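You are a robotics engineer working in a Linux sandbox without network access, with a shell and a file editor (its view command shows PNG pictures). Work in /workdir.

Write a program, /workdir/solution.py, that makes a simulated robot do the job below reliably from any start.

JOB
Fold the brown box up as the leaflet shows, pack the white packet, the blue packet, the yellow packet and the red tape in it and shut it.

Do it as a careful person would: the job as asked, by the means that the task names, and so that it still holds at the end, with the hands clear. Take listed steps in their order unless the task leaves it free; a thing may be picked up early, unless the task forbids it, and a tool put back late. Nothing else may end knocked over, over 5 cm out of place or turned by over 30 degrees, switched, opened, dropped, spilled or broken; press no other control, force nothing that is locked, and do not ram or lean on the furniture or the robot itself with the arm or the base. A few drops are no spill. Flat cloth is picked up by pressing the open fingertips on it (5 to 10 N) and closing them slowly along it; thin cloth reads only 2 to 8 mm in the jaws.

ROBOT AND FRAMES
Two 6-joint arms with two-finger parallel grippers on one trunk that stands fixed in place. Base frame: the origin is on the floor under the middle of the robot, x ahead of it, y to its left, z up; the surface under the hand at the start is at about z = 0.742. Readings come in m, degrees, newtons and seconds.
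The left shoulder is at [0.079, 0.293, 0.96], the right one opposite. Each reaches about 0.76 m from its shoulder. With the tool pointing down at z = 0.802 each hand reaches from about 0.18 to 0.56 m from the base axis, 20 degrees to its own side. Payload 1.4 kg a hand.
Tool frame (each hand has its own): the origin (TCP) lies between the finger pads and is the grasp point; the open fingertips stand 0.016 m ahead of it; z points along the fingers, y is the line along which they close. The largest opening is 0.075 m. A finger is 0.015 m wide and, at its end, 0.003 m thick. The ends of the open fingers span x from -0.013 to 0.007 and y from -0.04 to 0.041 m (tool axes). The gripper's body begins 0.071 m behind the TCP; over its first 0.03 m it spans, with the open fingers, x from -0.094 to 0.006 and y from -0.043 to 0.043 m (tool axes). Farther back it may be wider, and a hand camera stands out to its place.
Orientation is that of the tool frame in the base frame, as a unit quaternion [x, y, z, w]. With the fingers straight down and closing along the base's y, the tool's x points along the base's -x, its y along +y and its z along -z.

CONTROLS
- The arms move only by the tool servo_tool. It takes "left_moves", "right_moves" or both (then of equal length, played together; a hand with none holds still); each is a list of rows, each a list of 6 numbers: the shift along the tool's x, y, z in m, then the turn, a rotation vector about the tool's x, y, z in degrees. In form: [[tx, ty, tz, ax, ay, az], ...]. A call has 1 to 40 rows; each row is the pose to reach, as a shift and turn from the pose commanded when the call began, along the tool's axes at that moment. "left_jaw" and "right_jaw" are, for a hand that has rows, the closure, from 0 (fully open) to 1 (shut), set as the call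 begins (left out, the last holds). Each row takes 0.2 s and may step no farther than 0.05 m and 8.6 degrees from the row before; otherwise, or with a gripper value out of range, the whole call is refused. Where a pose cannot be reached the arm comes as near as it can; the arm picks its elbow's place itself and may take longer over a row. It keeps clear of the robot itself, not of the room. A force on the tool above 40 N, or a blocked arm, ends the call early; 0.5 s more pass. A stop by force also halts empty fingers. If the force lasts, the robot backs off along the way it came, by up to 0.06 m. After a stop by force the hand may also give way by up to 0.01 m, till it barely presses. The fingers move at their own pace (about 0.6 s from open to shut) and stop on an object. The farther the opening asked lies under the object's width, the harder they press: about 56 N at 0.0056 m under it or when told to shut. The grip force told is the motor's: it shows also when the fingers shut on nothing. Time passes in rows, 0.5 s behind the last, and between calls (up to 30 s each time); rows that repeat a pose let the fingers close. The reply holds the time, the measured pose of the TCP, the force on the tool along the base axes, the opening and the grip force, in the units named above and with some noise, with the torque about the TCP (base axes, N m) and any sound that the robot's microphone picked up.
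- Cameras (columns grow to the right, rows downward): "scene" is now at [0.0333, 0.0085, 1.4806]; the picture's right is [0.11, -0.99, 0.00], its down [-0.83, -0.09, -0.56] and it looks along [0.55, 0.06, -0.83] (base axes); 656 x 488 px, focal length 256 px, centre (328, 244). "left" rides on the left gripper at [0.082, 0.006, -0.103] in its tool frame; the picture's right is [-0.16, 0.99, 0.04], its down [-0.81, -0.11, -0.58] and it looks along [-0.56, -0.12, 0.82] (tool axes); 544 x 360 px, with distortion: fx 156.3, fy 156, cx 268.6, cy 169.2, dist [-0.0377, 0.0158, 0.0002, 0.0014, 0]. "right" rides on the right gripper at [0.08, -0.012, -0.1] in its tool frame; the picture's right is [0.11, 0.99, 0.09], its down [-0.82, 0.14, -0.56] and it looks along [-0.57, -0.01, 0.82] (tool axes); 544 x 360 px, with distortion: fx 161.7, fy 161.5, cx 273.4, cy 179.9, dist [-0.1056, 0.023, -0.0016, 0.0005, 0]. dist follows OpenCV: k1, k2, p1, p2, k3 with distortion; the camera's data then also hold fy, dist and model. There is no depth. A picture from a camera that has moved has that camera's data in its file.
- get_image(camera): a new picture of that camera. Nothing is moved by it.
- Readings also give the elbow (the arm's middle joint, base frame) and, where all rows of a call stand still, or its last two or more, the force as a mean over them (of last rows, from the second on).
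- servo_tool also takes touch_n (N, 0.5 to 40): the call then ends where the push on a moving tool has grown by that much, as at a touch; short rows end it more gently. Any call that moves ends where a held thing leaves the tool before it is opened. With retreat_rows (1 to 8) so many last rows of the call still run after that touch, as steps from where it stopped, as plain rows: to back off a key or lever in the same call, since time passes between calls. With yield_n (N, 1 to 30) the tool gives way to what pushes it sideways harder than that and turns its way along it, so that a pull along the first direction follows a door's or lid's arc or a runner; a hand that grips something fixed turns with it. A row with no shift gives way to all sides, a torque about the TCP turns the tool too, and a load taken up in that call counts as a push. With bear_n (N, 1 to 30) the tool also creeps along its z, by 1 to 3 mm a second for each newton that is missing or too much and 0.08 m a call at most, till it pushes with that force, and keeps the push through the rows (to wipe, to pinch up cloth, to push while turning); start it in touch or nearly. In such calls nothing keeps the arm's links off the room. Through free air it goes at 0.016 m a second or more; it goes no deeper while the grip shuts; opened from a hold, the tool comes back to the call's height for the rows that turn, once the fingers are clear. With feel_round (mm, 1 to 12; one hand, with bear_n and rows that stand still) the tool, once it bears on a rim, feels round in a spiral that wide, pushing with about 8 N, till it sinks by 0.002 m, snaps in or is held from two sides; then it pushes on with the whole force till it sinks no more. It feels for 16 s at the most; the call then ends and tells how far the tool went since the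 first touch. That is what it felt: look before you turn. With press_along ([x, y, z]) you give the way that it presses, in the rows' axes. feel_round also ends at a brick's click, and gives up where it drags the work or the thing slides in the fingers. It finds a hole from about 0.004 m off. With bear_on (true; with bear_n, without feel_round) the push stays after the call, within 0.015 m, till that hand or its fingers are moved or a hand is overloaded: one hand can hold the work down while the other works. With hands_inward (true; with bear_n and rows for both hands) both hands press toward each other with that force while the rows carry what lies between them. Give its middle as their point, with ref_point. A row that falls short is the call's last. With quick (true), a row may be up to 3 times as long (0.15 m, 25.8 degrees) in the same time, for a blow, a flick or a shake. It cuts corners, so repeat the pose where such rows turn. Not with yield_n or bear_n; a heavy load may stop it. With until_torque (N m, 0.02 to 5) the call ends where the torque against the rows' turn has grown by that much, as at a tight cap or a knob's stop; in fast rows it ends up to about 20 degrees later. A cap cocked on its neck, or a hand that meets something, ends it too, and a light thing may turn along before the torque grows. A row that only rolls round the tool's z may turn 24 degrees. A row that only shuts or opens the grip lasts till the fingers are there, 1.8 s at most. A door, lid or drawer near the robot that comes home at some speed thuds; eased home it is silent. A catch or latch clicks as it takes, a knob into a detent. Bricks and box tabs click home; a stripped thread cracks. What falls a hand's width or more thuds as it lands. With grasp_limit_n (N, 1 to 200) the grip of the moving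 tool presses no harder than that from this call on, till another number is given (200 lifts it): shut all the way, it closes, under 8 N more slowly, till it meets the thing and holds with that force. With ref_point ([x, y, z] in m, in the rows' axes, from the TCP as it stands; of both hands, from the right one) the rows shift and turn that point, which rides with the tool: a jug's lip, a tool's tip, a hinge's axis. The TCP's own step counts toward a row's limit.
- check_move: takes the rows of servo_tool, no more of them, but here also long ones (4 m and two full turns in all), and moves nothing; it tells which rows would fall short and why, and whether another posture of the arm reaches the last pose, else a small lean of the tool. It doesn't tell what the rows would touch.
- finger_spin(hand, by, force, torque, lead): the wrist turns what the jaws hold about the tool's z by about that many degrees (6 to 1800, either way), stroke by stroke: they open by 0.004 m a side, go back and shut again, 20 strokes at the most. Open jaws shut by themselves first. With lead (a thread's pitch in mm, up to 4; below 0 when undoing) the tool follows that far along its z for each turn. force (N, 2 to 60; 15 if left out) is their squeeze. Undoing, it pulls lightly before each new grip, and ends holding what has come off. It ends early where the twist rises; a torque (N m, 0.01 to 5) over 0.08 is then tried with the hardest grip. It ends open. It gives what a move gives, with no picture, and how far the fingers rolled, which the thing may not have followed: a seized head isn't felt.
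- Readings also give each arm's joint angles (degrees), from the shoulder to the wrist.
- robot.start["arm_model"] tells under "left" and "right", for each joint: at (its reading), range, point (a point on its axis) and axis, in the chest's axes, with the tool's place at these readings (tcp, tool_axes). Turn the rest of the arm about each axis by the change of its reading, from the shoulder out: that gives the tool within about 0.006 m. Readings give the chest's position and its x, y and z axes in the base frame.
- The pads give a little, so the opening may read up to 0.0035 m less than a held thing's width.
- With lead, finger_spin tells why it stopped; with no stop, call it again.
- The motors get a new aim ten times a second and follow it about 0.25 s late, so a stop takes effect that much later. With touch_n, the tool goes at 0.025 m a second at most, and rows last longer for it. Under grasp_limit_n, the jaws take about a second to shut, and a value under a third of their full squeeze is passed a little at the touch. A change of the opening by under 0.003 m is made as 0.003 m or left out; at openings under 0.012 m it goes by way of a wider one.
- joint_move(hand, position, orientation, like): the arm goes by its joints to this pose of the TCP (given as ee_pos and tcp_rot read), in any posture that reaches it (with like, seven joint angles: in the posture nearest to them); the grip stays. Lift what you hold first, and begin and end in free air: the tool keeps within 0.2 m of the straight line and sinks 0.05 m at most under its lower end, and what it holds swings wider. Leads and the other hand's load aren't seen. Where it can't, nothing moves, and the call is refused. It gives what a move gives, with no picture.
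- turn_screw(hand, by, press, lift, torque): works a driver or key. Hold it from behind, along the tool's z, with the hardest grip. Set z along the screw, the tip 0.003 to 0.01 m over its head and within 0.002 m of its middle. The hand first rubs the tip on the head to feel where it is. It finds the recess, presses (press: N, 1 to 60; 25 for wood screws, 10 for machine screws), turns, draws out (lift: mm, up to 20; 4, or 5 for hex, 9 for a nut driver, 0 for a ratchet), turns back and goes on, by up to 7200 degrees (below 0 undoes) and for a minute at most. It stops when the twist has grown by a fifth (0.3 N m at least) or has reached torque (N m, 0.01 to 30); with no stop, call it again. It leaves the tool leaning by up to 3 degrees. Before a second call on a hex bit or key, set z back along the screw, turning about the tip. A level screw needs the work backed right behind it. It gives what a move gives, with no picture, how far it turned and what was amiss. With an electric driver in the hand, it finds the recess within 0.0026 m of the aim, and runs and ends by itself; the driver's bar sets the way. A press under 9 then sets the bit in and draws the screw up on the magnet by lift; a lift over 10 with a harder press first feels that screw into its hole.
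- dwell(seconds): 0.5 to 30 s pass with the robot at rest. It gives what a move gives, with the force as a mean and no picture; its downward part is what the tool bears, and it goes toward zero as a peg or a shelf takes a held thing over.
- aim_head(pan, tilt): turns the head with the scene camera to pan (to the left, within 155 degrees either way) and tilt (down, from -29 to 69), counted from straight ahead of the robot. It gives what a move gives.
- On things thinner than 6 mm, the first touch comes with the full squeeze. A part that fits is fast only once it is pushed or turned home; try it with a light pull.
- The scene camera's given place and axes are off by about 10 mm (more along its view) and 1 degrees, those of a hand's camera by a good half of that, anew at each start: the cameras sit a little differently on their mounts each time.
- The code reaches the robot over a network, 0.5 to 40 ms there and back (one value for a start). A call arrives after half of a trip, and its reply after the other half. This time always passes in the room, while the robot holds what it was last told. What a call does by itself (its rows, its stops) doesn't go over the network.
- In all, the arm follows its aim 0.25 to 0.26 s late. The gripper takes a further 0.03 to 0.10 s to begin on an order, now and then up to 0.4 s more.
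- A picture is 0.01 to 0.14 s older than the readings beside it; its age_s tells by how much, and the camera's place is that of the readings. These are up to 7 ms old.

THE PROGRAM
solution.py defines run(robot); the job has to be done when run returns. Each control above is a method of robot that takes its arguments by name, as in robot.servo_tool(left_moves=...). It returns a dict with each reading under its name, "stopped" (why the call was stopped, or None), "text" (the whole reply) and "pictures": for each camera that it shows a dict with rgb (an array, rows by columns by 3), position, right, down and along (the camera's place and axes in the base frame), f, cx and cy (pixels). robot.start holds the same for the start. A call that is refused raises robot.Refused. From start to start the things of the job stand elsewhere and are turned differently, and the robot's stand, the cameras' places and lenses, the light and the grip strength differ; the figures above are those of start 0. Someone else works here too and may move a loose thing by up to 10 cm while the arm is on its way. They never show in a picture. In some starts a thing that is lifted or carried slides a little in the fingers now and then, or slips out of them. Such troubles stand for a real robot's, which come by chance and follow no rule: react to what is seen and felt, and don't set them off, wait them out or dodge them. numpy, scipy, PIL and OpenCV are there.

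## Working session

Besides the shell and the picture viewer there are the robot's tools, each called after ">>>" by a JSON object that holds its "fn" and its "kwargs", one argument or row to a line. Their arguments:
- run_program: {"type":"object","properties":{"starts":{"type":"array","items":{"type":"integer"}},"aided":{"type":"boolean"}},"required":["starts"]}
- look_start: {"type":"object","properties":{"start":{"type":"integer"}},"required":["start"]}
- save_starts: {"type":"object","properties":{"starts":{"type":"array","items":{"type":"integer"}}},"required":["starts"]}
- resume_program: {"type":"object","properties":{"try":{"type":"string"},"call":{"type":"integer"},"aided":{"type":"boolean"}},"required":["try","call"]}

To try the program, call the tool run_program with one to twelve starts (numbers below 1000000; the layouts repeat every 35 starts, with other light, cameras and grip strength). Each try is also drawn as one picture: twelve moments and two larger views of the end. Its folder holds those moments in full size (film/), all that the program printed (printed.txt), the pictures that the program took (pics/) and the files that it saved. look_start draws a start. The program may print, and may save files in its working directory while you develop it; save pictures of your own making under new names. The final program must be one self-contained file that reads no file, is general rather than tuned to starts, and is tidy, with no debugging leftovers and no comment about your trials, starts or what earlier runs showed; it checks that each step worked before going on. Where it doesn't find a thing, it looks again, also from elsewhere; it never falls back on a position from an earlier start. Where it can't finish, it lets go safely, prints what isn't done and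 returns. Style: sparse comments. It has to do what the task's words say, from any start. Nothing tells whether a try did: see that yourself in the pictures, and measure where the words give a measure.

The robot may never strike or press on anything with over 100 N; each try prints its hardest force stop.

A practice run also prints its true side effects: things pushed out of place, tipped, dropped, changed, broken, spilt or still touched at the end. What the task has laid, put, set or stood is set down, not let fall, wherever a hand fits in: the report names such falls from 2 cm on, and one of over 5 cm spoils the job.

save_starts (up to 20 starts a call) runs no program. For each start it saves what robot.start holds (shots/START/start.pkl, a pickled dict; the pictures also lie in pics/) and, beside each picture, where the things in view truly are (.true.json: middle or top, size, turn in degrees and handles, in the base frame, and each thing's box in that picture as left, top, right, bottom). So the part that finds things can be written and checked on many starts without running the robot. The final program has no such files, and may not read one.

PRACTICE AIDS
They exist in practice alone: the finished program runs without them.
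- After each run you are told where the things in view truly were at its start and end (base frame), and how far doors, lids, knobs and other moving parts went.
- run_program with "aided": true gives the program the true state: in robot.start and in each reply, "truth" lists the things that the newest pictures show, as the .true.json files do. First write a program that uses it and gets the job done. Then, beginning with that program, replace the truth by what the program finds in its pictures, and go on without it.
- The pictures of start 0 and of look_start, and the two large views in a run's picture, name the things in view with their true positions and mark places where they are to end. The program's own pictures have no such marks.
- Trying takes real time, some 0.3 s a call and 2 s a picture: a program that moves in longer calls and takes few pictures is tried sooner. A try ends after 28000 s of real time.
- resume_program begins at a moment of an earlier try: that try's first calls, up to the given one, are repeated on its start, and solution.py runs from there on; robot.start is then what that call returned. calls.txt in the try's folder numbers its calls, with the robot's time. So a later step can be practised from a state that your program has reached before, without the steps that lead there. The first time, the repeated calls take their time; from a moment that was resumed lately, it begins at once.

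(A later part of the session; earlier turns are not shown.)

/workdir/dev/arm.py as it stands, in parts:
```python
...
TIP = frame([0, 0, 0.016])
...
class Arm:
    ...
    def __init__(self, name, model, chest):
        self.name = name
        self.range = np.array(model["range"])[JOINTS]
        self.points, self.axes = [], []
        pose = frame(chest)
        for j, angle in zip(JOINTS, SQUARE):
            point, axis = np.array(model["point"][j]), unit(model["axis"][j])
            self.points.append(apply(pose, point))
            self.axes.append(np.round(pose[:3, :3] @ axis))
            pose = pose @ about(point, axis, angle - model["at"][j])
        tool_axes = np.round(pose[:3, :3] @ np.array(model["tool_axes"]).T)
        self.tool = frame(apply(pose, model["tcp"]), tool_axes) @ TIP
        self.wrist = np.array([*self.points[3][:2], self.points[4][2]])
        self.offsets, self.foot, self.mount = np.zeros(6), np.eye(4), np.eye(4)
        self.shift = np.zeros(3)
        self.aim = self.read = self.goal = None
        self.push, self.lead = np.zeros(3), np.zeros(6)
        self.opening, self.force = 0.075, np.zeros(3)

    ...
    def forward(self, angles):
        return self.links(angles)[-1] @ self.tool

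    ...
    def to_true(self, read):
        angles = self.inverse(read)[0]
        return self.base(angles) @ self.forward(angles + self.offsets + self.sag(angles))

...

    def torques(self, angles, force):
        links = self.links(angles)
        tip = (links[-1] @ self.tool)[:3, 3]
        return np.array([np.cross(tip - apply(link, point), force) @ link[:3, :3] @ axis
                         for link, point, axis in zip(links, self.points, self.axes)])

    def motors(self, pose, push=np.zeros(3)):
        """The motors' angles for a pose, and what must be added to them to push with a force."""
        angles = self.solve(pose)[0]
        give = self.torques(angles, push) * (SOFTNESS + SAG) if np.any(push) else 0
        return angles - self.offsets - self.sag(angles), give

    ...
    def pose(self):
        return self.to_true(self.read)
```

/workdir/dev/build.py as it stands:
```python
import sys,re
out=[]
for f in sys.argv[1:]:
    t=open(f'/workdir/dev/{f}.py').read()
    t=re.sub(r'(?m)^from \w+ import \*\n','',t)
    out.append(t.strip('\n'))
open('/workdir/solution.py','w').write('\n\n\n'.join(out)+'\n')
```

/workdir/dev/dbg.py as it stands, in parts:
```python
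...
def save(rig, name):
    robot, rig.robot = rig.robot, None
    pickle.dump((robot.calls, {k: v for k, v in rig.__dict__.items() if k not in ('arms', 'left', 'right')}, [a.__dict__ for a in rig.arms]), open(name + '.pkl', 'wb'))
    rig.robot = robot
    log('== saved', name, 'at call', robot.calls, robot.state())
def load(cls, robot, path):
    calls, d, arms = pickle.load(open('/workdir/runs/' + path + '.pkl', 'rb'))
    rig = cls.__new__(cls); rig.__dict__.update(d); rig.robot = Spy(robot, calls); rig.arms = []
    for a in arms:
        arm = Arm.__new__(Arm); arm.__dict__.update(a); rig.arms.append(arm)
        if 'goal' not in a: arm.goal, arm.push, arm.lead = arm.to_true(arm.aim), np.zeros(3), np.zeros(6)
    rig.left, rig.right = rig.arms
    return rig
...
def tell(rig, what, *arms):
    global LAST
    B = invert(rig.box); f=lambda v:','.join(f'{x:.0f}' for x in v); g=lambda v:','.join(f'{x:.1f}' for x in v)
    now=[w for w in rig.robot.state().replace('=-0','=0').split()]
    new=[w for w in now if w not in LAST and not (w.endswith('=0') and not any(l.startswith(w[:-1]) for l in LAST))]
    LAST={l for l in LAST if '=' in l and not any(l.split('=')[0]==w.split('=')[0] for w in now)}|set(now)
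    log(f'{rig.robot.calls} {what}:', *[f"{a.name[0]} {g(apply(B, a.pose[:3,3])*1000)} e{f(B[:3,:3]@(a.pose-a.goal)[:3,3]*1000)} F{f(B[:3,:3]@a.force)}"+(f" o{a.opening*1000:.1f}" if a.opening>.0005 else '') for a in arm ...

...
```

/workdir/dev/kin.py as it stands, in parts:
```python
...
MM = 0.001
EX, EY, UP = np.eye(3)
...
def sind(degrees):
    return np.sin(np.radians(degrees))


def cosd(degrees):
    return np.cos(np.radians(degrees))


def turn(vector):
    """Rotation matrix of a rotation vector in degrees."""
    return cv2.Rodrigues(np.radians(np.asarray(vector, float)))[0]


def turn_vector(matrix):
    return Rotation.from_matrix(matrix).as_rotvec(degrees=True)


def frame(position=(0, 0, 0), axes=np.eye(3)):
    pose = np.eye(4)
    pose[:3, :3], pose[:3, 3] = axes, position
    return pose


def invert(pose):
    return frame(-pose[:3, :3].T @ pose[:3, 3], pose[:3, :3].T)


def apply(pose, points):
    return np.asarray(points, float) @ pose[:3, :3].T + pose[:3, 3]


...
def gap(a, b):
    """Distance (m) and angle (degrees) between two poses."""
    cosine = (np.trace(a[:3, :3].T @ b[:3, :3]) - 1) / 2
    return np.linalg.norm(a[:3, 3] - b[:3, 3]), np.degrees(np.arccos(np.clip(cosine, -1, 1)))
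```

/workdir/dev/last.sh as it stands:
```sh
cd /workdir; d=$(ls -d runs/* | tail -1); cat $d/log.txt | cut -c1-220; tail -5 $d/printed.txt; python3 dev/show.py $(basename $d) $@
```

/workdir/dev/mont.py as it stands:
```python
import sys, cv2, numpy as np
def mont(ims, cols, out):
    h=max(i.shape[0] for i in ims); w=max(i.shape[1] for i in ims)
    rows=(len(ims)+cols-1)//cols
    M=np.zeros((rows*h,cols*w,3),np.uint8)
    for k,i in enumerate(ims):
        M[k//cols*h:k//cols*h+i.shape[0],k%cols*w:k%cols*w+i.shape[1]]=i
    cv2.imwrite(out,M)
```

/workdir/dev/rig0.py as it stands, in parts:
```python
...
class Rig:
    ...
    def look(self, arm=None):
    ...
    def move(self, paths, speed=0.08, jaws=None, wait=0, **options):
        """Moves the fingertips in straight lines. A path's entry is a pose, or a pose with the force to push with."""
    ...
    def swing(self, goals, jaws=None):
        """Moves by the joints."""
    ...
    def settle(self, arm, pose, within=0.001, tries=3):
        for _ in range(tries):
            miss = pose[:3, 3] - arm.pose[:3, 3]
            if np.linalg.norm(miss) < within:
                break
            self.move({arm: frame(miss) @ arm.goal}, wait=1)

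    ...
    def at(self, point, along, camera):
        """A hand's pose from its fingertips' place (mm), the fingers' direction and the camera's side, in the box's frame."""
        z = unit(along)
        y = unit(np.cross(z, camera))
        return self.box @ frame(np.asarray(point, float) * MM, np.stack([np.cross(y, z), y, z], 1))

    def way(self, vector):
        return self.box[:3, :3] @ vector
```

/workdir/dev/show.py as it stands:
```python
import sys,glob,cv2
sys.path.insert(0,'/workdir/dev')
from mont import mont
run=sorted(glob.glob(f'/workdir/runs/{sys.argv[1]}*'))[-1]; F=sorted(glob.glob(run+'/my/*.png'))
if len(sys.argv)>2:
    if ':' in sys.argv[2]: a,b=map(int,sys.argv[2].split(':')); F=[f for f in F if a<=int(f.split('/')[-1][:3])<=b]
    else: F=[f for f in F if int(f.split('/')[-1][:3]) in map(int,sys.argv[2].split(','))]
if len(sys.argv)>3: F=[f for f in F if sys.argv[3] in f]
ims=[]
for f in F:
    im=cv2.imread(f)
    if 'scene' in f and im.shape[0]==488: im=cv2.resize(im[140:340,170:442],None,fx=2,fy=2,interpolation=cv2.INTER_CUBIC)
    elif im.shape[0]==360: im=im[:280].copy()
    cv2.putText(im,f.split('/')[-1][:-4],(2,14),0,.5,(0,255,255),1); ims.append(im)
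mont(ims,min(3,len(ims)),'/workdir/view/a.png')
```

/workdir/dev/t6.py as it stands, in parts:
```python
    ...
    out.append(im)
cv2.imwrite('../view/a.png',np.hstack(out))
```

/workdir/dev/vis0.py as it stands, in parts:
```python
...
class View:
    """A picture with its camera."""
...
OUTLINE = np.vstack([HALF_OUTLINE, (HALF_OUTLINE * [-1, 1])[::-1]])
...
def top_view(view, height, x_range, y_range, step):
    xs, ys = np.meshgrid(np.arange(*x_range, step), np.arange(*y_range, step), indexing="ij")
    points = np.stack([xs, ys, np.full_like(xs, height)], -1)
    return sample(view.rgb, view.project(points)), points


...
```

View /workdir/view/a.png

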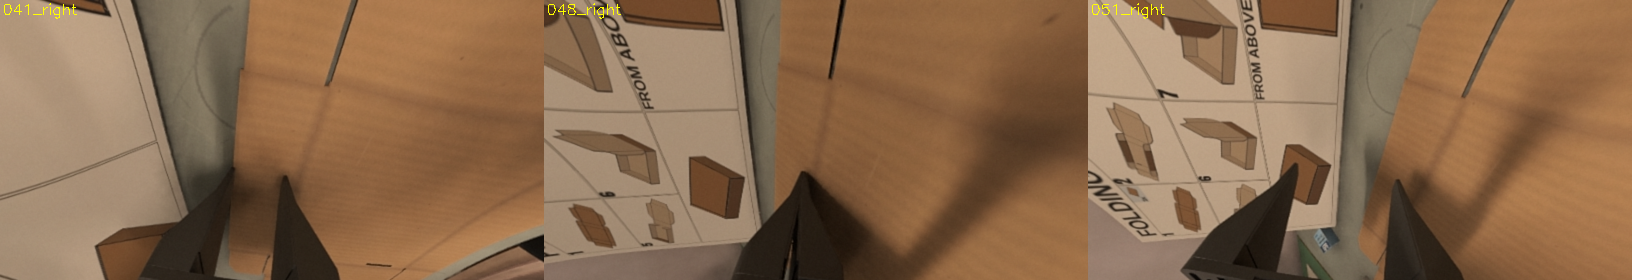

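```bash
cd /workdir/dev; cat > x2.py <<'E'
from dbg import *
def pad(rig, point, inward, lean, jaw, camera):
    inward=np.asarray(inward,float)
    n=cosd(lean)*inward+sind(lean)*UP
    return rig.at(np.asarray(point,float)+n*jaw*500, sind(lean)*inward-cosd(lean)*UP, camera)
def fing(rig,a,s):
    B=invert(rig.box)@a.pose
    return str(apply(B,[0,s*a.opening/2,0])*1000)
def run(robot):
    rig = load(Rig, robot, '018_start21/survey')
    L,R=rig.arms
    hold=lambda z: rig.at([30,0,z],[0,.6,-.8],EY)
    hold=lambda z: rig.at([30,0,z],[0,.6,-.8],-EY)
    rig.swing({L:hold(60)},{L:.06}); rig.move({L:hold(10)}); tell(rig,'over',L); rig.move({L:[hold(2),(hold(2),-24*UP)]},speed=.04); tell(rig,'hold',L)
    jaw=.07
    for lean,f,top in ((10,8,50),):
        P=lambda x,z: pad(rig,[x,5,z],EX,lean,jaw,EY)
        s=np.sign((invert(rig.box)@P(0,0))[0,1])*-1
        rig.swing({R:P(-149,25)},{R:jaw}); rig.move({R:P(-149,6)}); rig.move({R:(P(-149,-1),-2*UP)},speed=.03,wait=1); tell(rig,f'down {lean} {f}'+fing(rig,R,s),R); rig.look(R)
        for g in (4,8):
            rig.move({R:(P(-143,-1),rig.way([g,0,-2])),L:(hold(2),rig.way([2-g,0,-24]))},speed=.03); tell(rig,f'in{g}'+fing(rig,R,s),R)
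        for a,t in ((0,0),(2,1),(4,2),(7,3),(10,4),(15,4),(20,4),(30,4),(40,4),(50,4),(70,4),(90,4)):
            rig.move({R:(P(-91.5-51*cosd(a),-1+51*sind(a)),rig.way([f*cosd(a),0,-f*sind(a)])*min(1,(95-a)/50)+rig.way([t*sind(a),0,t*cosd(a)]))},speed=.03); tell(rig,f'up{a}'+fing(rig,R,s),R)
            if a in (20,50,90): rig.look(R)
        rig.move({R:[P(-120,45),P(-140,45)]}); tell(rig,'off',R);rig.look(R)
        rig.robot.dwell(seconds=20); tell(rig,'later',R)
E
python3 build.py kin arm vis0 rig0 dbg x2
```

```text
(no output)
```

>>> {"fn": "resume_program", "kwargs": {
  "try": "018_start21",
  "call": 34,
  "aided": true
}}

```text
start 21: the program ran to its end; ended at 71 s after 11 calls; force stops 0; side effects: kit box is still touched; kit box left side is still touched; picture: runs/020_start21/film.png
truly, at the start (base frame, m): brown box middle [0.386, -0.063, 0.75], turned 173.0 degrees; white packet middle [0.472, 0.172, 0.759], turned 78.0 degrees; brown box inside top [0.386, -0.065, 0.751], turned 173.0 degrees; blue packet middle [0.594, 0.135, 0.759], turned 65.0 degrees; yellow packet middle [0.4, 0.222, 0.758], turned -19.0 degrees; red tape middle [0.324, 0.18, 0.758], turned 21.0 degrees; brown box right side middle [0.27, -0.05, 0.75], turned to 0.0 degrees (shut 90.0, open 0.0); brown box right back ear middle [0.256, -0.171, 0.75], turned to 0.0 degrees (shut 90.0, open 0.0); brown box inner wall middle [0.407, 0.115, 0.75], turned to 0.0 degrees (shut 90.0, open 0.0); brown box wall top middle [0.404, 0.087, 0.75], turned to -0.0 degrees (shut 90.0, open 0.0); brown box right front ear middle [0.284, 0.072, 0.75], turned to -0.0 degrees (shut 90.0, open 0.0); brown box back wall middle [0.373, -0.185, 0.75], turned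 to -0.0 degrees (shut 90.0, open 0.0); brown box front wall middle [0.4, 0.058, 0.75], turned to -0.0 degrees (shut 90.0, open 0.0); small buffing wheel middle [0.301, 0.381, 0.755], turned -74.0 degrees; knurled nut middle [0.372, 0.382, 0.756], turned 108.0 degrees; large buffing wheel middle [0.226, 0.389, 0.755], turned -97.0 degrees
truly, at the end (base frame, m): brown box middle [0.364, -0.064, 0.75], turned 173.0 degrees; white packet middle [0.472, 0.172, 0.759], turned 78.0 degrees; brown box inside top [0.364, -0.066, 0.751], turned 173.0 degrees; blue packet middle [0.594, 0.135, 0.759], turned 65.0 degrees; yellow packet middle [0.4, 0.222, 0.758], turned -19.0 degrees; red tape middle [0.324, 0.18, 0.758], turned 21.0 degrees; brown box left side middle [0.48, -0.079, 0.75], turned to -0.0 degrees (shut 90.0, open 0.0); brown box right side middle [0.248, -0.049, 0.75], turned to 0.0 degrees (shut 90.0, open 0.0); brown box left back ear middle [0.464, -0.2, 0.75], turned to 0.0 degrees (shut 90.0, open 0.0); brown box front wall middle [0.38, 0.057, 0.75], turned to 0.0 degrees (shut 90.0, open 0.0); brown box back wall middle [0.348, -0.185, 0.75], turned to -0.0 degrees (shut 90.0, open 0.0); brown box left front ear middle [0.496, 0.042, 0.75], turned to 0.0 degrees (shut 90.0, open 0.0); brown box wall top middle [0.384, 0.086, 0.75], turned to -0.0 degrees (shut 90.0, open 0.0); brown box right front ear middle [0.264, 0.073, 0.75], turned to 0.0 degrees (shut 90.0, open 0.0); brown box right back ear middle [0.232, -0.169, 0.75], turned to 0.0 degrees (shut 90.0, open 0.0); brown box inner wall middle [0.387, 0.114, 0.75], turned to 0.0 degrees (shut 90.0, open 0.0)
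truly, parts that move: brown box right side turns from 90 (shut) to 0 (open) degrees: 0 at the start, 0 to 0 on the way, 0 at the end; brown box right back ear turns from 90 (shut) to 0 (open) degrees: 0 at the start, 0 to 0 on the way, 0 at the end; brown box inner wall turns from 90 (shut) to 0 (open) degrees: 0 at the start, 0 to 0 on the way, 0 at the end; brown box wall top turns from 90 (shut) to 0 (open) degrees: -0 at the start, -0 to -0 on the way, -0 at the end; brown box right front ear turns from 90 (shut) to 0 (open) degrees: -0 at the start, -0 to -0 on the way, 0 at the end; brown box back wall turns from 90 (shut) to 0 (open) degrees: -0 at the start, -0 to -0 on the way, -0 at the end; brown box front wall turns from 90 (shut) to 0 (open) degrees: -0 at the start, -0 to -0 on the way, 0 at the end; brown box lid flap turns from 90 (shut) to 0 (open) degrees: 0 at the start, 0 to 0 on the way, 0 at the end
```

```bash
bash /workdir/dev/last.sh
```

```text
36 over: l 32.0,1.4,9.8 e2,1,-0 F0,-0,0 o60.1 | box386,-63,750/173/0
37 hold: l 36.5,-7.3,-4.3 e7,-7,-6 F2,-0,28 o60.1 |
40 down 10 8[-147.6    3.8    3.6]: r -113.2,3.7,8.0 e1,-1,3 F3,2,5 o69.4 |
42 in4[-144.5    1.9    1.8]: r -109.7,2.0,6.5 e-1,-3,1 F-4,1,4 o70.2 |
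  # 43 servo_tool stopped in row 2 (left hand): the arm was blocked (hand on something outside); the commanded pose is now the measured one ['stops so far: 1', 'stopped in row 2 (left hand): the arm was blocked (hand on 
43 in8[-150.     1.2    9.2]: r -115.2,1.2,12.8 e0,0,0 F0,0,-0 o69.9 | box387,-65,750/173/0
  # 44 servo_tool None ['stops so far: 1']
44 up0[-116.1    7.1    1.4]: r -82.0,7.2,9.8 e26,2,5 F-1,1,4 o70.2 | box364,-64,750/173/0
  # 45 servo_tool None ['right hand out of reach, approached as far as the arm can: row 1 (row 1: joint 4 at its end (1 is at the shoulder); short by 0.008 m and 0.0 degrees)', 'stops so far: 1']
```

```bash
cd /workdir/dev; cat > t7.py <<'E'
from dbg import *
class F: start={'truth':None}; Refused=None
rig=load(Rig,F,'018_start21/survey')
for run in ('020_start21','019_start21','012_start21'):
  last={}
  for c,n,rows,read,f in pickle.load(open(f'../runs/{run}/track.pkl','rb')):
    a=rig.left if n=='left' else rig.right
    g=gap(a.forward(rows[-1])@invert(TIP),a.forward(read)@invert(TIP))
    if g[0]>.03: print(run,c,n,len(rows),np.round(g,3),rows[-1]-read,f, [np.round(gap(a.forward(r)@invert(TIP),a.forward(last[n])@invert(TIP))[0],3) for r in rows] if c==43 else '')
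    last[n]=read
E
python3 - <<'E'
import re
s=open('t7.py').read().replace("np.round(g,3)","[round(float(x),3) for x in g]")
open('t7.py','w').write(s)
E
python3 t7.py; grep -h blocked ../runs/020*/log.txt | cut -c1-600
```

```text
020_start21 37 left 9 [0.134, 23.402] [0.1 8.6 4.8 8.8 7.3 0.2] [-1.5  0.6 27.9] 
020_start21 42 right 2 [0.044, 10.071] [ 0.8  5.3 -5.7 10.  -2.7  0.8] [ 3.7 -1.2  4.5] 
020_start21 42 left 2 [0.124, 21.021] [-0.3  8.4  4.3  6.6  8.7 -0.4] [-3.1  2.3 28.5] 
020_start21 43 right 2 [0.08, 18.669] [ 1.6  4.1  0.  13.3 -6.1  1.9] [-0.2 -0.2 -0.1] [np.float64(0.058), np.float64(0.072)]
020_start21 43 left 2 [0.12, 19.849] [-1.4  8.5  3.9  2.7 13.3 -1.8] [ 0.  -0.2 -0.2] [np.float64(0.114), np.float64(0.105)]
020_start21 44 right 3 [0.041, 10.837] [  0.5   8.5 -12.4  14.1  -2.9   1.6] [ 0.6 -1.4  4.2] 
020_start21 45 right 1 [0.039, 10.518] [  0.6   8.  -13.2  15.   -2.8   1.6] [ 3.4 -0.1  4.8] 
019_start21 39 right 6 [0.078, 7.062] [-0.   7.1  3.2 -4.3 -3.8 -0.6] [-4.7 -0.5 21.8] 
019_start21 40 right 2 [0.081, 9.571] [-0.1  7.1  3.1 -2.3 -5.5 -0.5] [ 0.6  0.8 20.8] 
019_start21 42 right 1 [0.068, 8.141] [-0.   6.   2.7 -1.7 -4.1  0.1] [-2.1 -1.  18.5] 
019_start21 43 right 2 [0.08, 12.485] [ 0.9  5.5  3.1  2.3 -6.   1.5] [ 2.3 -2.4 18.4] [np.float64(0.075), np.float64(0.084)]
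019_start21 44 right 1 [0.087, 14.336] [ 0.9  5.1  3.7  3.6 -7.   2.2] [ 3.1 -0.5 15.6] 
019_start21 45 right 2 [0.102, 18.125] [ 1.1  5.   3.6  7.5 -8.5  2.9] [ 6.9  0.4 12.9] 
019_start21 46 right 2 [0.112, 20.569] [ 1.5  4.8  3.6 10.2 -9.6  3.6] [ 6.6  0.3 13.1] 
019_start21 47 right 3 [0.124, 23.053] [  1.4   5.5   3.9  12.3 -10.6   4.1] [ 6.3 -0.7 16.3] 
019_start21 49 right 6 [0.038, 7.707] [ 0.6  0.9  1.3  4.9 -4.4  2.1] [1.4 0.6 6.2] 
012_start21 37 left 8 [0.147, 23.669] [ 0.2  8.8  5.2  8.   9.6 -2.7] [ 1.1 -0.3 26. ] 
012_start21 42 right 2 [0.036, 7.645] [ 1.8  0.2  1.   3.6 -5.5  1.6] [-2.5 -4.4  0.5] 
012_start21 53 right 2 [0.032, 7.131] [ 1.7  0.6  0.6  3.4 -5.3  1.2] [ 0.3 -8.2 -0.3] 
012_start21 54 right 1 [0.036, 8.033] [ 1.7  0.1  0.6  4.3 -5.9  1.4] [-0.4 -6.9 -0.2] 
012_start21 55 right 1 [0.038, 8.388] [ 1.7  0.   0.6  4.6 -6.2  1.5] [-2.6 -5.   0.1] 
012_start21 56 right 1 [0.038, 8.95] [ 1.6  0.4  0.3  4.9 -6.7  1.6] [-0.1 -7.4 -2. ] 
012_start21 57 right 2 [0.037, 8.326] [ 1.6 -0.1  0.8  4.1 -6.6  1.6] [ 2.  -7.9 -2. ] 
  # 43 servo_tool stopped in row 2 (left hand): the arm was blocked (hand on something outside); the commanded pose is now the measured one ['stops so far: 1', 'stopped in row 2 (left hand): the arm was blocked (hand on something outside); the commanded pose is now the measured one']
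```

View /workdir/runs/020_start21/film.png

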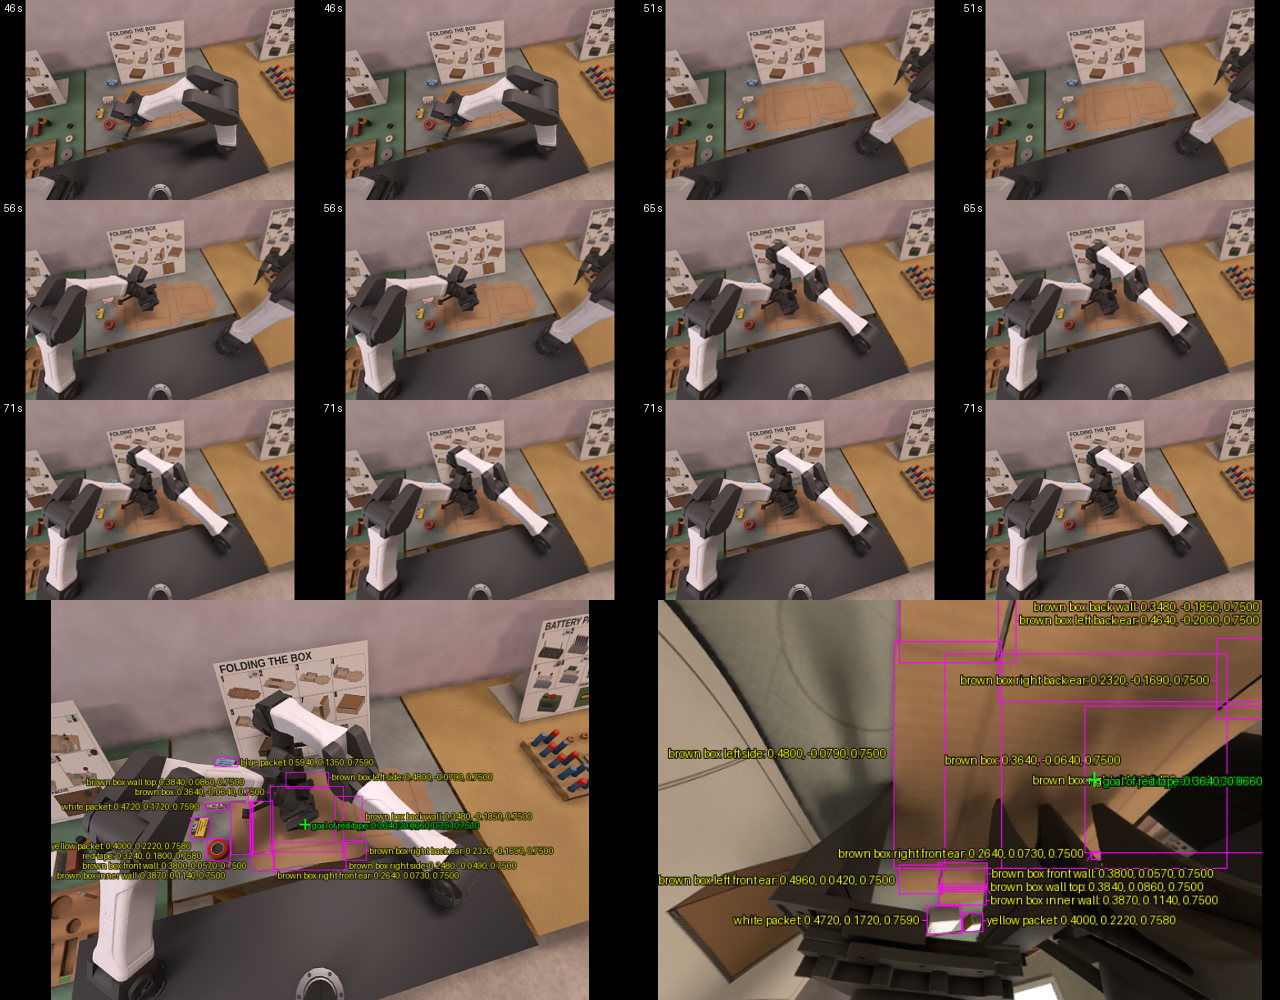

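```bash
cd /workdir/dev; cat > t7.py <<'E'
from dbg import *
import json
from mont import mont
ims=[]
for s in range(35):
    st=pickle.load(open(f'../shots/{s}/start.pkl','rb'))
    T={}
    for c in ('scene','left','right'):
        for t in json.load(open(f'../shots/{s}/pics/000_{c}.true.json'))['things']: T[t['name']]=t
    b=T['brown box']; box=frame(b['centre'],turn(UP*b['yaw']))
    v=View(st['pictures']['scene']); step=.0045
    im,pts=top_view(v,b['centre'][2],(0.08,.92),(-.85,.45),step)
    im=np.ascontiguousarray(im[::-1,::-1,::-1].astype(np.uint8))
    px=lambda p:np.stack([(.45-p[...,1])/step,(.92-p[...,0])/step],-1).astype(np.int32)
    cv2.polylines(im,[px(apply(box,np.c_[OUTLINE,0*OUTLINE[:,0]]*MM))],True,(0,255,0),1)
    for y in (-.3,.3): cv2.circle(im,tuple(px(np.array([.06,y]))),int(.55/step),(255,255,0),1)
    cv2.putText(im,str(s),(2,14),0,.5,(0,255,255),1); ims.append(im)
    if 'box leaflet' in T: l=T['box leaflet']; print(s,b['centre'][:2],b['yaw'],'leaflet',(apply(invert(box),l['centre'])*1000).round(),round(l['yaw']-b['yaw'])%360,l['size'])
mont(ims,6,'../view/a.png')
E
python3 t7.py
```

```text
(no output)
```

View /workdir/view/a.png

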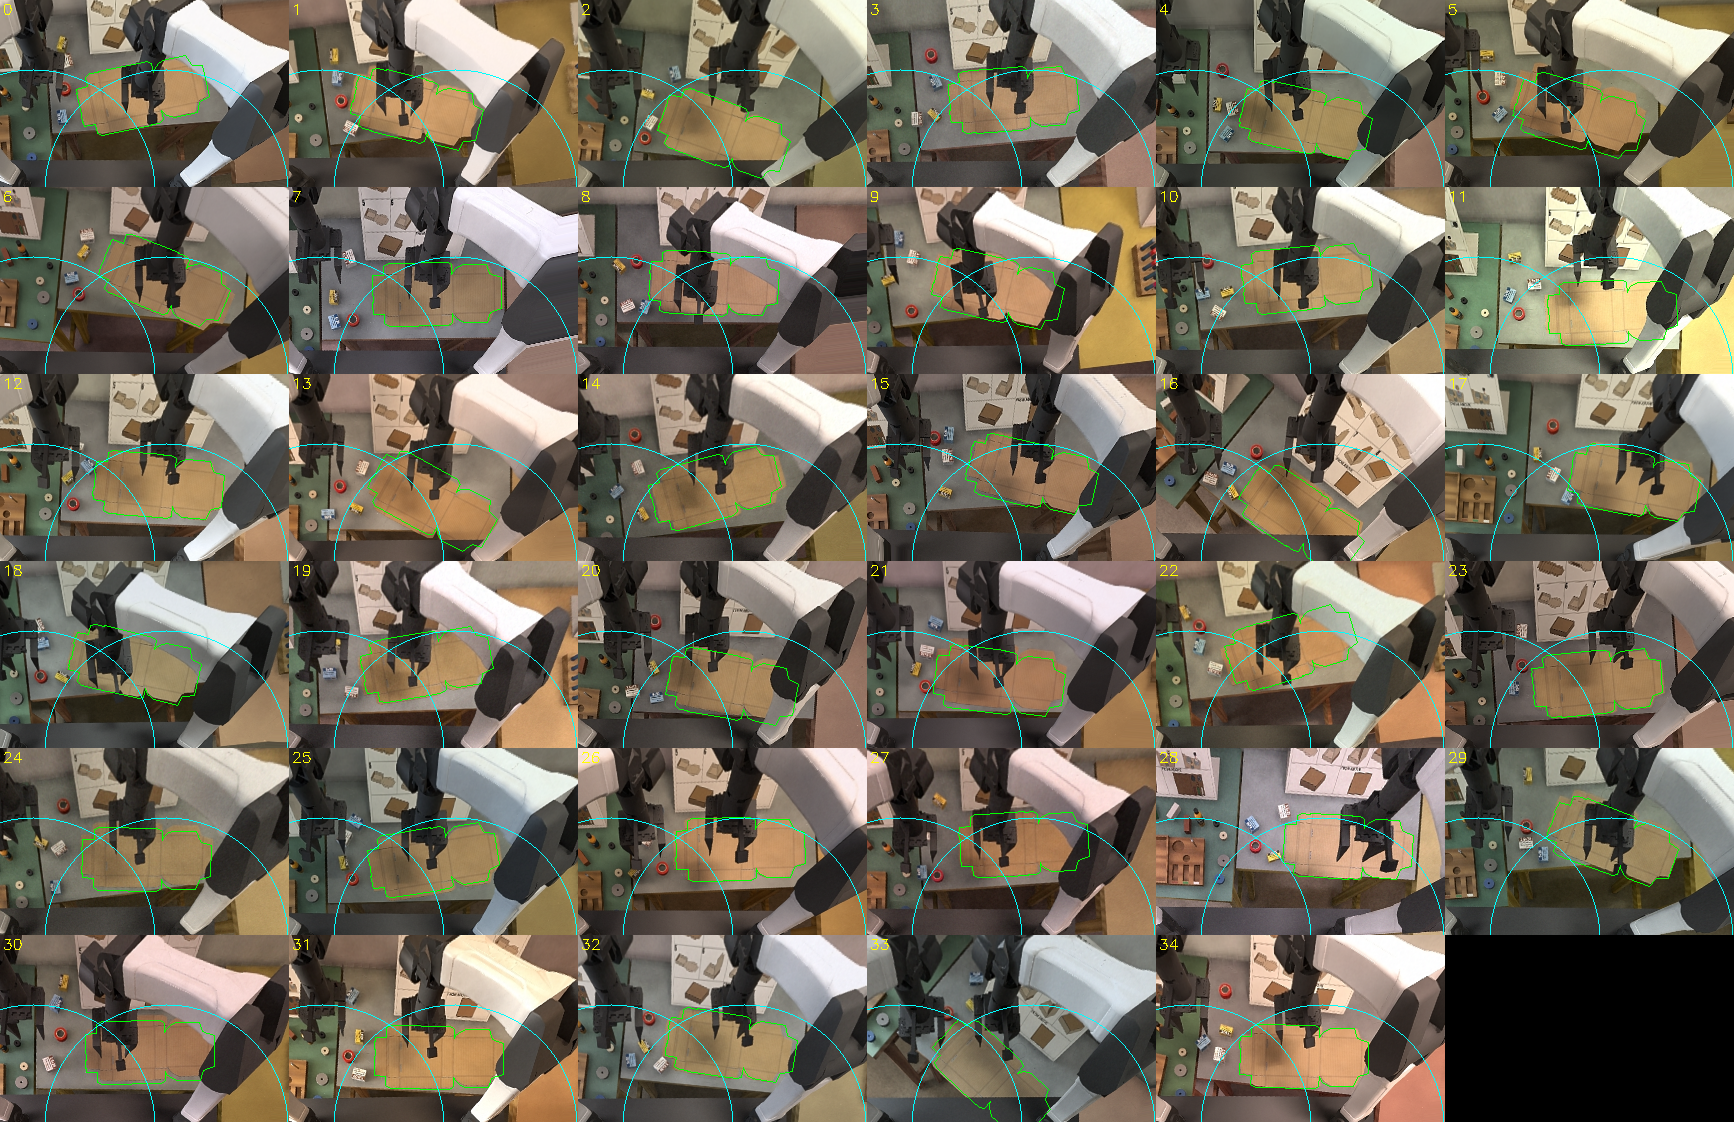

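```bash
cd /workdir/dev; python3 - <<'E'
s=open('arm.py').read()
s=s.replace("""    def torques(self, angles, force):""","""    def torques(self, angles, push):""")
s=s.replace("np.array([np.cross(tip - apply(link, point), force) @ link","np.array([(np.cross(tip - apply(link, point), push[:3]) + push[3:]) @ link")
s=s.replace("push=np.zeros(3)","push=np.zeros(6)").replace("self.push, self.lead = np.zeros(3)","self.push, self.lead = np.zeros(6)")
open('arm.py','w').write(s)
s=open('rig0.py').read()
s=s.replace("np.zeros(3)","np.zeros(6)")
open('rig0.py','w').write(s)
s=open('dbg.py').read()
s=s.replace("        if 'goal' not in a: arm.goal, arm.push, arm.lead = arm.to_true(arm.aim), np.zeros(3), np.zeros(6)\n","        arm.push = np.r_[arm.push, 0, 0, 0][:6]\n")
open('dbg.py','w').write(s)
E
cat > x2.py <<'E'
from dbg import *
def run(robot):
    rig = load(Rig, robot, '018_start21/survey')
    L,R=rig.arms
    def P(x,z,tilt,jaw,N=0,M=0):
        n=np.array([-cosd(tilt),0,sind(tilt)])
        p=rig.at(np.array([x,60,z])+n*jaw*500,[-sind(tilt),-.15,-cosd(tilt)],np.cross(n,[-sind(tilt),-.15,-cosd(tilt)])*-1) if 0 else rig.at(np.array([x,60,z])+n*jaw*500,[-sind(tilt),0,-cosd(tilt)],EY)
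        return p,np.r_[-N*UP,np.cross(rig.way(-n*(jaw/2+.002)),-N*UP)+rig.way(EY*M)]
    def say(w,r):
        B=invert(rig.box)@R.pose
        tell(rig,w+f" {apply(B,[[0,R.opening/2,0],[0,-R.opening/2,0]])[:,::2].ravel()*1000} r{turn_vector(R.goal[:3,:3].T@R.pose[:3,:3])[0]:.1f} g{r['right_grip_force']}",R)
    xi=-78; t0=-2.2
    rig.swing({R:P(xi,25,t0,.069)[0]},{R:.069}); rig.move({R:P(xi,6,t0,.069)}); rig.settle(R,P(xi,6,t0,.069)[0])
    say('down',rig.move({R:P(xi,1.5,t0,.069,3)},speed=.03,wait=1))
    say('press',rig.move({R:P(xi,1.5,t0,.069,12)},speed=.03,wait=1)); rig.look(R)
    for j in (.0655,.062,.0585,.055):
        say(f'jaw{j}',rig.move({R:P(min(xi,-142.5+j*1000),1.5,t0,j,12)},jaws={R:j},wait=1))
    say('pinch',rig.move({R:P(-142.5+R.opening*1000,1.5,t0,R.opening,12)},jaws={R:0},grasp_limit_n=7,wait=1))
    rig.look(R)
    for t in (0,5,10,20,30,45,60):
        say(f'tilt{t}',rig.move({R:P(-89,1.5,t,R.opening,12,min(.2,t*.015))}))
        if t in (20,60): rig.look(R)
    j=R.opening
    rig.move({R:P(-89,3,60,j)}); rig.move({R:P(-89,8,40,j)}); say('open',rig.move({R:P(-89,15,40,.075)},jaws={R:.075}))
    say('off',rig.move({R:P(-89,50,40,.075)}));rig.look(R)
    rig.robot.dwell(seconds=20); tell(rig,'later',R)
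E
python3 build.py kin arm vis0 rig0 dbg x2
```

```text
(no output)
```

>>> {"fn": "resume_program", "kwargs": {
  "try": "018_start21",
  "call": 34,
  "aided": true
}}

```text
start 21: the program ran to its end; ended at 103 s after 28 calls; force stops 0; side effects: none; picture: runs/021_start21/film.png
truly, at the start (base frame, m): brown box middle [0.386, -0.063, 0.75], turned 173.0 degrees; white packet middle [0.472, 0.172, 0.759], turned 78.0 degrees; brown box inside top [0.386, -0.065, 0.751], turned 173.0 degrees; blue packet middle [0.594, 0.135, 0.759], turned 65.0 degrees; yellow packet middle [0.4, 0.222, 0.758], turned -19.0 degrees; red tape middle [0.324, 0.18, 0.758], turned 21.0 degrees; brown box right side middle [0.27, -0.05, 0.75], turned to 0.0 degrees (shut 90.0, open 0.0); brown box right back ear middle [0.256, -0.171, 0.75], turned to 0.0 degrees (shut 90.0, open 0.0); brown box inner wall middle [0.407, 0.115, 0.75], turned to 0.0 degrees (shut 90.0, open 0.0); brown box wall top middle [0.404, 0.087, 0.75], turned to -0.0 degrees (shut 90.0, open 0.0); brown box right front ear middle [0.284, 0.072, 0.75], turned to -0.0 degrees (shut 90.0, open 0.0); brown box back wall middle [0.373, -0.185, 0.75], turned to -0.0 degrees (shut 90.0, open 0.0); brown box front wall middle [0.4, 0.058, 0.75], turned to -0.0 degrees (shut 90.0, open 0.0); small buffing wheel middle [0.301, 0.381, 0.755], turned -74.0 degrees; knurled nut middle [0.372, 0.382, 0.756], turned 108.0 degrees; large buffing wheel middle [0.226, 0.389, 0.755], turned -97.0 degrees
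truly, at the end (base frame, m): brown box middle [0.388, -0.062, 0.75], turned 174.0 degrees; white packet middle [0.472, 0.172, 0.759], turned 78.0 degrees; brown box inside top [0.388, -0.064, 0.751], turned 174.0 degrees; blue packet middle [0.594, 0.135, 0.759], turned 65.0 degrees; yellow packet middle [0.4, 0.222, 0.758], turned -19.0 degrees; red tape middle [0.324, 0.18, 0.758], turned 21.0 degrees; brown box left side middle [0.504, -0.076, 0.75], turned to 0.0 degrees (shut 90.0, open 0.0); brown box left back ear middle [0.49, -0.197, 0.75], turned to 0.0 degrees (shut 90.0, open 0.0); brown box back wall middle [0.374, -0.184, 0.75], turned to 0.0 degrees (shut 90.0, open 0.0); box leaflet middle [0.665, -0.13, 0.881], turned -91.0 degrees; brown box left lid wing middle [0.467, -0.316, 0.75], turned to 0.0 degrees (shut 90.0, open 0.0); brown box left front ear middle [0.518, 0.046, 0.75], turned to 0.0 degrees (shut 90.0, open 0.0); brown box lid middle [0.361, -0.3, 0.75], turned to -0.0 degrees (shut 90.0, open 0.0); brown box front wall middle [0.402, 0.059, 0.75], turned to 0.0 degrees (shut 90.0, open 0.0); brown box right back ear middle [0.258, -0.17, 0.75], turned to 0.0 degrees (shut 90.0, open 0.0); brown box right side middle [0.271, -0.049, 0.75], turned to 0.0 degrees (shut 90.0, open 0.0)
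truly, parts that move: brown box right side turns from 90 (shut) to 0 (open) degrees: 0 at the start, 0 to 0 on the way, 0 at the end; brown box right back ear turns from 90 (shut) to 0 (open) degrees: 0 at the start, 0 to 0 on the way, 0 at the end; brown box inner wall turns from 90 (shut) to 0 (open) degrees: 0 at the start, 0 to 0 on the way, 0 at the end; brown box wall top turns from 90 (shut) to 0 (open) degrees: -0 at the start, -0 to -0 on the way, -0 at the end; brown box right front ear turns from 90 (shut) to 0 (open) degrees: -0 at the start, -0 to -0 on the way, -0 at the end; brown box back wall turns from 90 (shut) to 0 (open) degrees: -0 at the start, -0 to -0 on the way, 0 at the end; brown box front wall turns from 90 (shut) to 0 (open) degrees: -0 at the start, -0 to 0.1 on the way, 0 at the end; brown box lid flap turns from 90 (shut) to 0 (open) degrees: 0 at the start, 0 to 0 on the way, 0 at the end
```

```bash
bash /workdir/dev/last.sh
```

```text
39 down [ -78.7    1.3 -147.6   -0.9] r0.4 g0.1: r -113.2,58.7,0.2 e-1,-1,0 F-1,-0,4 o68.9 | box386,-63,750/173/0
40 press [ -79.1   -1.3 -147.9   -3.5] r0.3 g0.1: r -113.5,59.3,-2.4 e-1,-1,-3 F3,2,12 o68.9 |
42 jaw0.0655 [ -79.8   -0.7 -146.4   -2.6] r0.6 g8.7: r -113.1,58.3,-1.6 e-2,-2,-2 F-0,-0,10 o66.6 |
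43 jaw0.062 [ -82.3   -0.8 -145.9   -2.4] r0.8 g6.4: r -114.1,58.6,-1.6 e-3,-1,-2 F1,-0,11 o63.7 | box386,-63,750/174/0 Ls=1
44 jaw0.0585 [ -85.7   -1.  -145.2   -2.7] r0.6 g4.6: r -115.5,58.8,-1.9 e-2,-1,-2 F1,-1,12 o59.5 | box384,-63,750/174/0
45 jaw0.055 [ -88.5   -1.3 -144.1   -3.1] r0.3 g6.5: r -116.3,58.5,-2.2 e-1,-1,-3 F2,1,13 o55.6 | box383,-62,750/174/0 Ls=0
46 pinch [ -88.5   -1.  -144.    -2.8] r0.3 g5.3: r -116.3,58.4,-1.9 e-2,-2,-2 F-1,-1,14 o55.6 |
48 tilt0 [ -87.6   -0.2 -143.2   -0.7] r-0.5 g5.9: r -115.4,58.6,-0.4 e1,-1,-2 F-3,-2,11 o55.6 | Ls=2
49 tilt5 [ -85.2    0.1 -140.5    4. ] r-1.0 g4.5: r -112.9,59.1,2.1 e4,-1,-2 F-1,-2,13 o55.4 | Ls=7
50 tilt10 [ -87.8    0.3 -127.4    6.2] r-1.6 g0.2: r -107.6,60.0,3.3 e9,-0,-3 F-0,-2,11 o40.0 | box385,-63,750/174/0 Ls=0
51 tilt20 [ -88.4    0.7 -111.8    8.4] r-1.7 g0.1: r -100.1,59.0,4.5 e8,-1,-4 F1,-0,10 o24.7 | box387,-63,750/173/0
53 tilt30 [-91.9   0.5 -91.9   0.5] r-1.7 g9.2: r -91.9,59.9,0.5 e8,-0,-7 F2,-0,9 | box390,-63,750/173/0
54 tilt45 [-89.1  -0.5 -89.1  -0.5] r-0.2 g9.1: r -89.1,56.9,-0.5 e-0,-3,-2 F-3,-1,9 |
55 tilt60 [-88.9  -0.7 -88.9  -0.7] r-0.4 g8.8: r -88.9,56.4,-0.7 e0,-4,-2 F-0,-0,13 |
59 open [ -88.4   14.  -146.    61.9] r-0.3 g0.1: r -117.2,61.2,38.0 e1,1,-1 F0,0,-1 o74.9 | box388,-62,750/174/0
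60 off [ -89.9   49.5 -147.5   97.5] r-0.2 g0.0: r -118.7,60.6,73.5 e-1,1,-1 F-1,-0,-2 o74.9 |
62 later: r -118.7,60.6,73.5 e-1,1,-1 F-1,-0,-2 o74.9 |
```

```bash
cd /workdir/dev; cat > x2.py <<'E'
from dbg import *
def run(robot):
    rig = load(Rig, robot, '018_start21/survey')
    L,R=rig.arms
    out=EY; ax=np.cross(out,UP); h=np.array([-114,93,0.]); alpha=25
    def P(d,z,tilt,jaw,N=0,M=0):
        T=turn(ax*tilt); n=T@out
        p=rig.at(h+out*d+UP*z+n*jaw*500+T@UP*7.5*sind(alpha),T@np.array([-sind(alpha),0,-cosd(alpha)]),EX)
        return p,np.r_[-N*UP,np.cross(rig.way(-n*(jaw/2+.002)),-N*UP)+rig.way(ax*M)]
    def say(w,r):
        B=invert(rig.box)@R.pose
        tell(rig,w+f" {apply(B,[[0,R.opening/2,0],[0,-R.opening/2,0]])[:,1:].ravel()*1000} r{rig.box[:3,:3].T@turn_vector(R.pose[:3,:3]@R.goal[:3,:3].T)} g{r['right_grip_force']} t{(rig.box[:3,:3].T@r['right_ft_torque']*100).round()}",R)
    d=-4; t0=-1.8
    rig.swing({R:P(d,25,t0,.069)[0]},{R:.069}); rig.move({R:P(d,6,t0,.069)}); rig.settle(R,P(d,6,t0,.069)[0])
    say('down',rig.move({R:P(d,1.5,t0,.069,3)},speed=.03,wait=1))
    say('press',rig.move({R:P(d,1.5,t0,.069,12)},speed=.03,wait=1)); rig.look(R)
    say('pinch',rig.move({R:P(d,1.5,t0,.062,12)},jaws={R:0},grasp_limit_n=5,wait=1))
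    rig.look(R)
    for t in (0,5,10,20,30,45,60):
        say(f'tilt{t}',rig.move({R:P(d,1.5,t,R.opening,12,min(.05,t*.003))}))
        if t in (20,60): rig.look(R)
    j=R.opening
    rig.move({R:P(d,3,60,j)}); say('open',rig.move({R:P(d,8,60,.075)},jaws={R:.075}))
    say('off',rig.move({R:P(d-20,50,50,.075)}));rig.look(R)
    rig.robot.dwell(seconds=20); tell(rig,'later',R); save(rig,'ear')
E
python3 build.py kin arm vis0 rig0 dbg x2
```

```text
(no output)
```

>>> {"fn": "resume_program", "kwargs": {
  "try": "018_start21",
  "call": 34,
  "aided": true
}}

```text
start 21: the program ran to its end; ended at 94 s after 24 calls; force stops 0; side effects: none; picture: runs/022_start21/film.png
truly, at the start (base frame, m): brown box middle [0.386, -0.063, 0.75], turned 173.0 degrees; white packet middle [0.472, 0.172, 0.759], turned 78.0 degrees; brown box inside top [0.386, -0.065, 0.751], turned 173.0 degrees; blue packet middle [0.594, 0.135, 0.759], turned 65.0 degrees; yellow packet middle [0.4, 0.222, 0.758], turned -19.0 degrees; red tape middle [0.324, 0.18, 0.758], turned 21.0 degrees; brown box right side middle [0.27, -0.05, 0.75], turned to 0.0 degrees (shut 90.0, open 0.0); brown box right back ear middle [0.256, -0.171, 0.75], turned to 0.0 degrees (shut 90.0, open 0.0); brown box inner wall middle [0.407, 0.115, 0.75], turned to 0.0 degrees (shut 90.0, open 0.0); brown box wall top middle [0.404, 0.087, 0.75], turned to -0.0 degrees (shut 90.0, open 0.0); brown box right front ear middle [0.284, 0.072, 0.75], turned to -0.0 degrees (shut 90.0, open 0.0); brown box back wall middle [0.373, -0.185, 0.75], turned to -0.0 degrees (shut 90.0, open 0.0); brown box front wall middle [0.4, 0.058, 0.75], turned to -0.0 degrees (shut 90.0, open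 0.0); small buffing wheel middle [0.301, 0.381, 0.755], turned -74.0 degrees; knurled nut middle [0.372, 0.382, 0.756], turned 108.0 degrees; large buffing wheel middle [0.226, 0.389, 0.755], turned -97.0 degrees
truly, at the end (base frame, m): brown box middle [0.408, -0.057, 0.75], turned 174.0 degrees; white packet middle [0.473, 0.176, 0.759], turned 85.0 degrees; brown box inside top [0.408, -0.059, 0.751], turned 174.0 degrees; blue packet middle [0.594, 0.135, 0.759], turned 65.0 degrees; yellow packet middle [0.4, 0.222, 0.758], turned -19.0 degrees; red tape middle [0.324, 0.18, 0.758], turned 21.0 degrees; brown box left back ear middle [0.512, -0.19, 0.751], turned to 2.5 degrees (shut 90.0, open 0.0); brown box back wall middle [0.396, -0.178, 0.75], turned to -0.0 degrees (shut 90.0, open 0.0); brown box left side middle [0.525, -0.069, 0.75], turned to 0.0 degrees (shut 90.0, open 0.0); brown box left lid wing middle [0.49, -0.309, 0.75], turned to 0.0 degrees (shut 90.0, open 0.0); box leaflet middle [0.665, -0.13, 0.881], turned -91.0 degrees; brown box lid middle [0.384, -0.295, 0.75], turned to 0.0 degrees (shut 90.0, open 0.0); brown box right back ear middle [0.279, -0.166, 0.75], turned to 0.0 degrees (shut 90.0, open 0.0); brown box left front ear middle [0.538, 0.053, 0.75], turned to 0.0 degrees (shut 90.0, open 0.0); brown box right side middle [0.292, -0.045, 0.75], turned to -0.0 degrees (shut 90.0, open 0.0); brown box front wall middle [0.421, 0.065, 0.75], turned to -0.0 degrees (shut 90.0, open 0.0)
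truly, parts that move: brown box right side turns from 90 (shut) to 0 (open) degrees: 0 at the start, 0 to 0 on the way, -0 at the end; brown box right back ear turns from 90 (shut) to 0 (open) degrees: 0 at the start, 0 to 0 on the way, 0 at the end; brown box inner wall turns from 90 (shut) to 0 (open) degrees: 0 at the start, 0 to 0 on the way, 0 at the end; brown box wall top turns from 90 (shut) to 0 (open) degrees: -0 at the start, -0 to -0 on the way, 0 at the end; brown box right front ear turns from 90 (shut) to 0 (open) degrees: -0 at the start, -0 to -0 on the way, -0 at the end; brown box back wall turns from 90 (shut) to 0 (open) degrees: -0 at the start, -0 to -0 on the way, -0 at the end; brown box front wall turns from 90 (shut) to 0 (open) degrees: -0 at the start, -0 to -0 on the way, -0 at the end; brown box lid flap turns from 90 (shut) to 0 (open) degrees: 0 at the start, 0 to 0 on the way, -0 at the end
```

```bash
bash /workdir/dev/last.sh
```

```text
40 down [ 90.8   4.8 159.7   3. ] r[ 0.3 -0.5 -0. ] g0.1 t[-15.  -8.   2.]: r -112.2,125.2,3.9 e2,2,0 F-2,-1,5 o68.9 | box386,-63,750/173/0
41 press [ 91.    1.3 159.9  -0.2] r[ 0.5 -0.8  0.1] g0.1 t[-36.  -3.   1.]: r -110.0,125.4,0.6 e4,2,-3 F0,-1,13 o68.9 |
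43 pinch [ 90.9   1.3 152.   -0.3] r[ 0.3 -1.3  0. ] g5.2 t[-37.  -6.   5.]: r -109.6,121.4,0.5 e4,1,-3 F-1,0,13 o61.1 | box386,-64,750/173/0
45 tilt0 [ 91.    1.5 151.8   1.4] r[-0.1 -1.3 -0. ] g4.8 t[-40. -12.  -2.]: r -109.4,121.4,1.4 e5,2,-3 F1,0,12 o60.8 | LBe=2
46 tilt5 [ 90.4   1.6 150.9   7.1] r[ 0.3 -1.2  0. ] g4.7 t[-32.  -8.  -1.]: r -109.1,120.7,4.3 e5,2,-3 F0,1,12 o60.8 | LBe=7
47 tilt10 [ 89.7   2.1 149.4  12.5] r[-0.1 -1.2  0. ] g3.5 t[-32.  -9.  -9.]: r -110.0,119.5,7.3 e4,1,-3 F-1,-2,11 o60.6 | LBe=12
48 tilt20 [ 95.3   2.6 129.9  14.9] r[-0.4 -1.   0.6] g0.1 t[-12. -10.   6.]: r -109.3,112.6,8.8 e5,-4,-6 F-1,-1,10 o36.7 | LBe=0
50 tilt30 [ 96.    2.1 113.1  12. ] r[-0.  -1.5 -0. ] g0.1 t[10. -8.  5.]: r -109.0,104.5,7.1 e5,1,-6 F0,2,9 o19.8 | box386,-66,750/173/0
51 tilt45 [94.8  1.2 95.3  1.8] r[-0.4 -1.1 -0.1] g0.1 t[10. -1.  4.]: r -110.3,95.0,1.5 e4,1,-9 F2,3,10 o0.8 | box386,-67,750/173/0
52 tilt60 [70.4  3.7 70.4  3.7] r[-4.2  6.6  1.9] g0.1 t[-38.  50. -11.]: r -133.7,70.4,3.7 e-20,-16,0 F6,4,18 | box412,-55,750/175/0 LBe=1
55 open [ 89.1   9.8 124.9  75.6] r[1.5 0.2 0.6] g0.0 t[6. 6. 2.]: r -114.3,107.0,42.7 e-0,2,1 F-2,-4,-2 o74.9 | box408,-57,750/174/0 LBe=2
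56 off [ 68.2  51.3 115.9 109.1] r[ 0.4 -0.1 -0.3] g0.0 t[ 4.  0. -3.]: r -112.3,92.1,80.2 e2,1,-1 F-1,-2,-1 o74.9 |
58 later: r -112.3,92.1,80.2 e2,1,-1 F-1,-2,-1 o74.9 |
== saved ear at call 58 box408,-57,750/174/0 LBe=2 LFe=0 Ls=0 Lw=0 RBe=0 Rs=-0 Rw=0 bw=-0 fw=-0 lid=0
```

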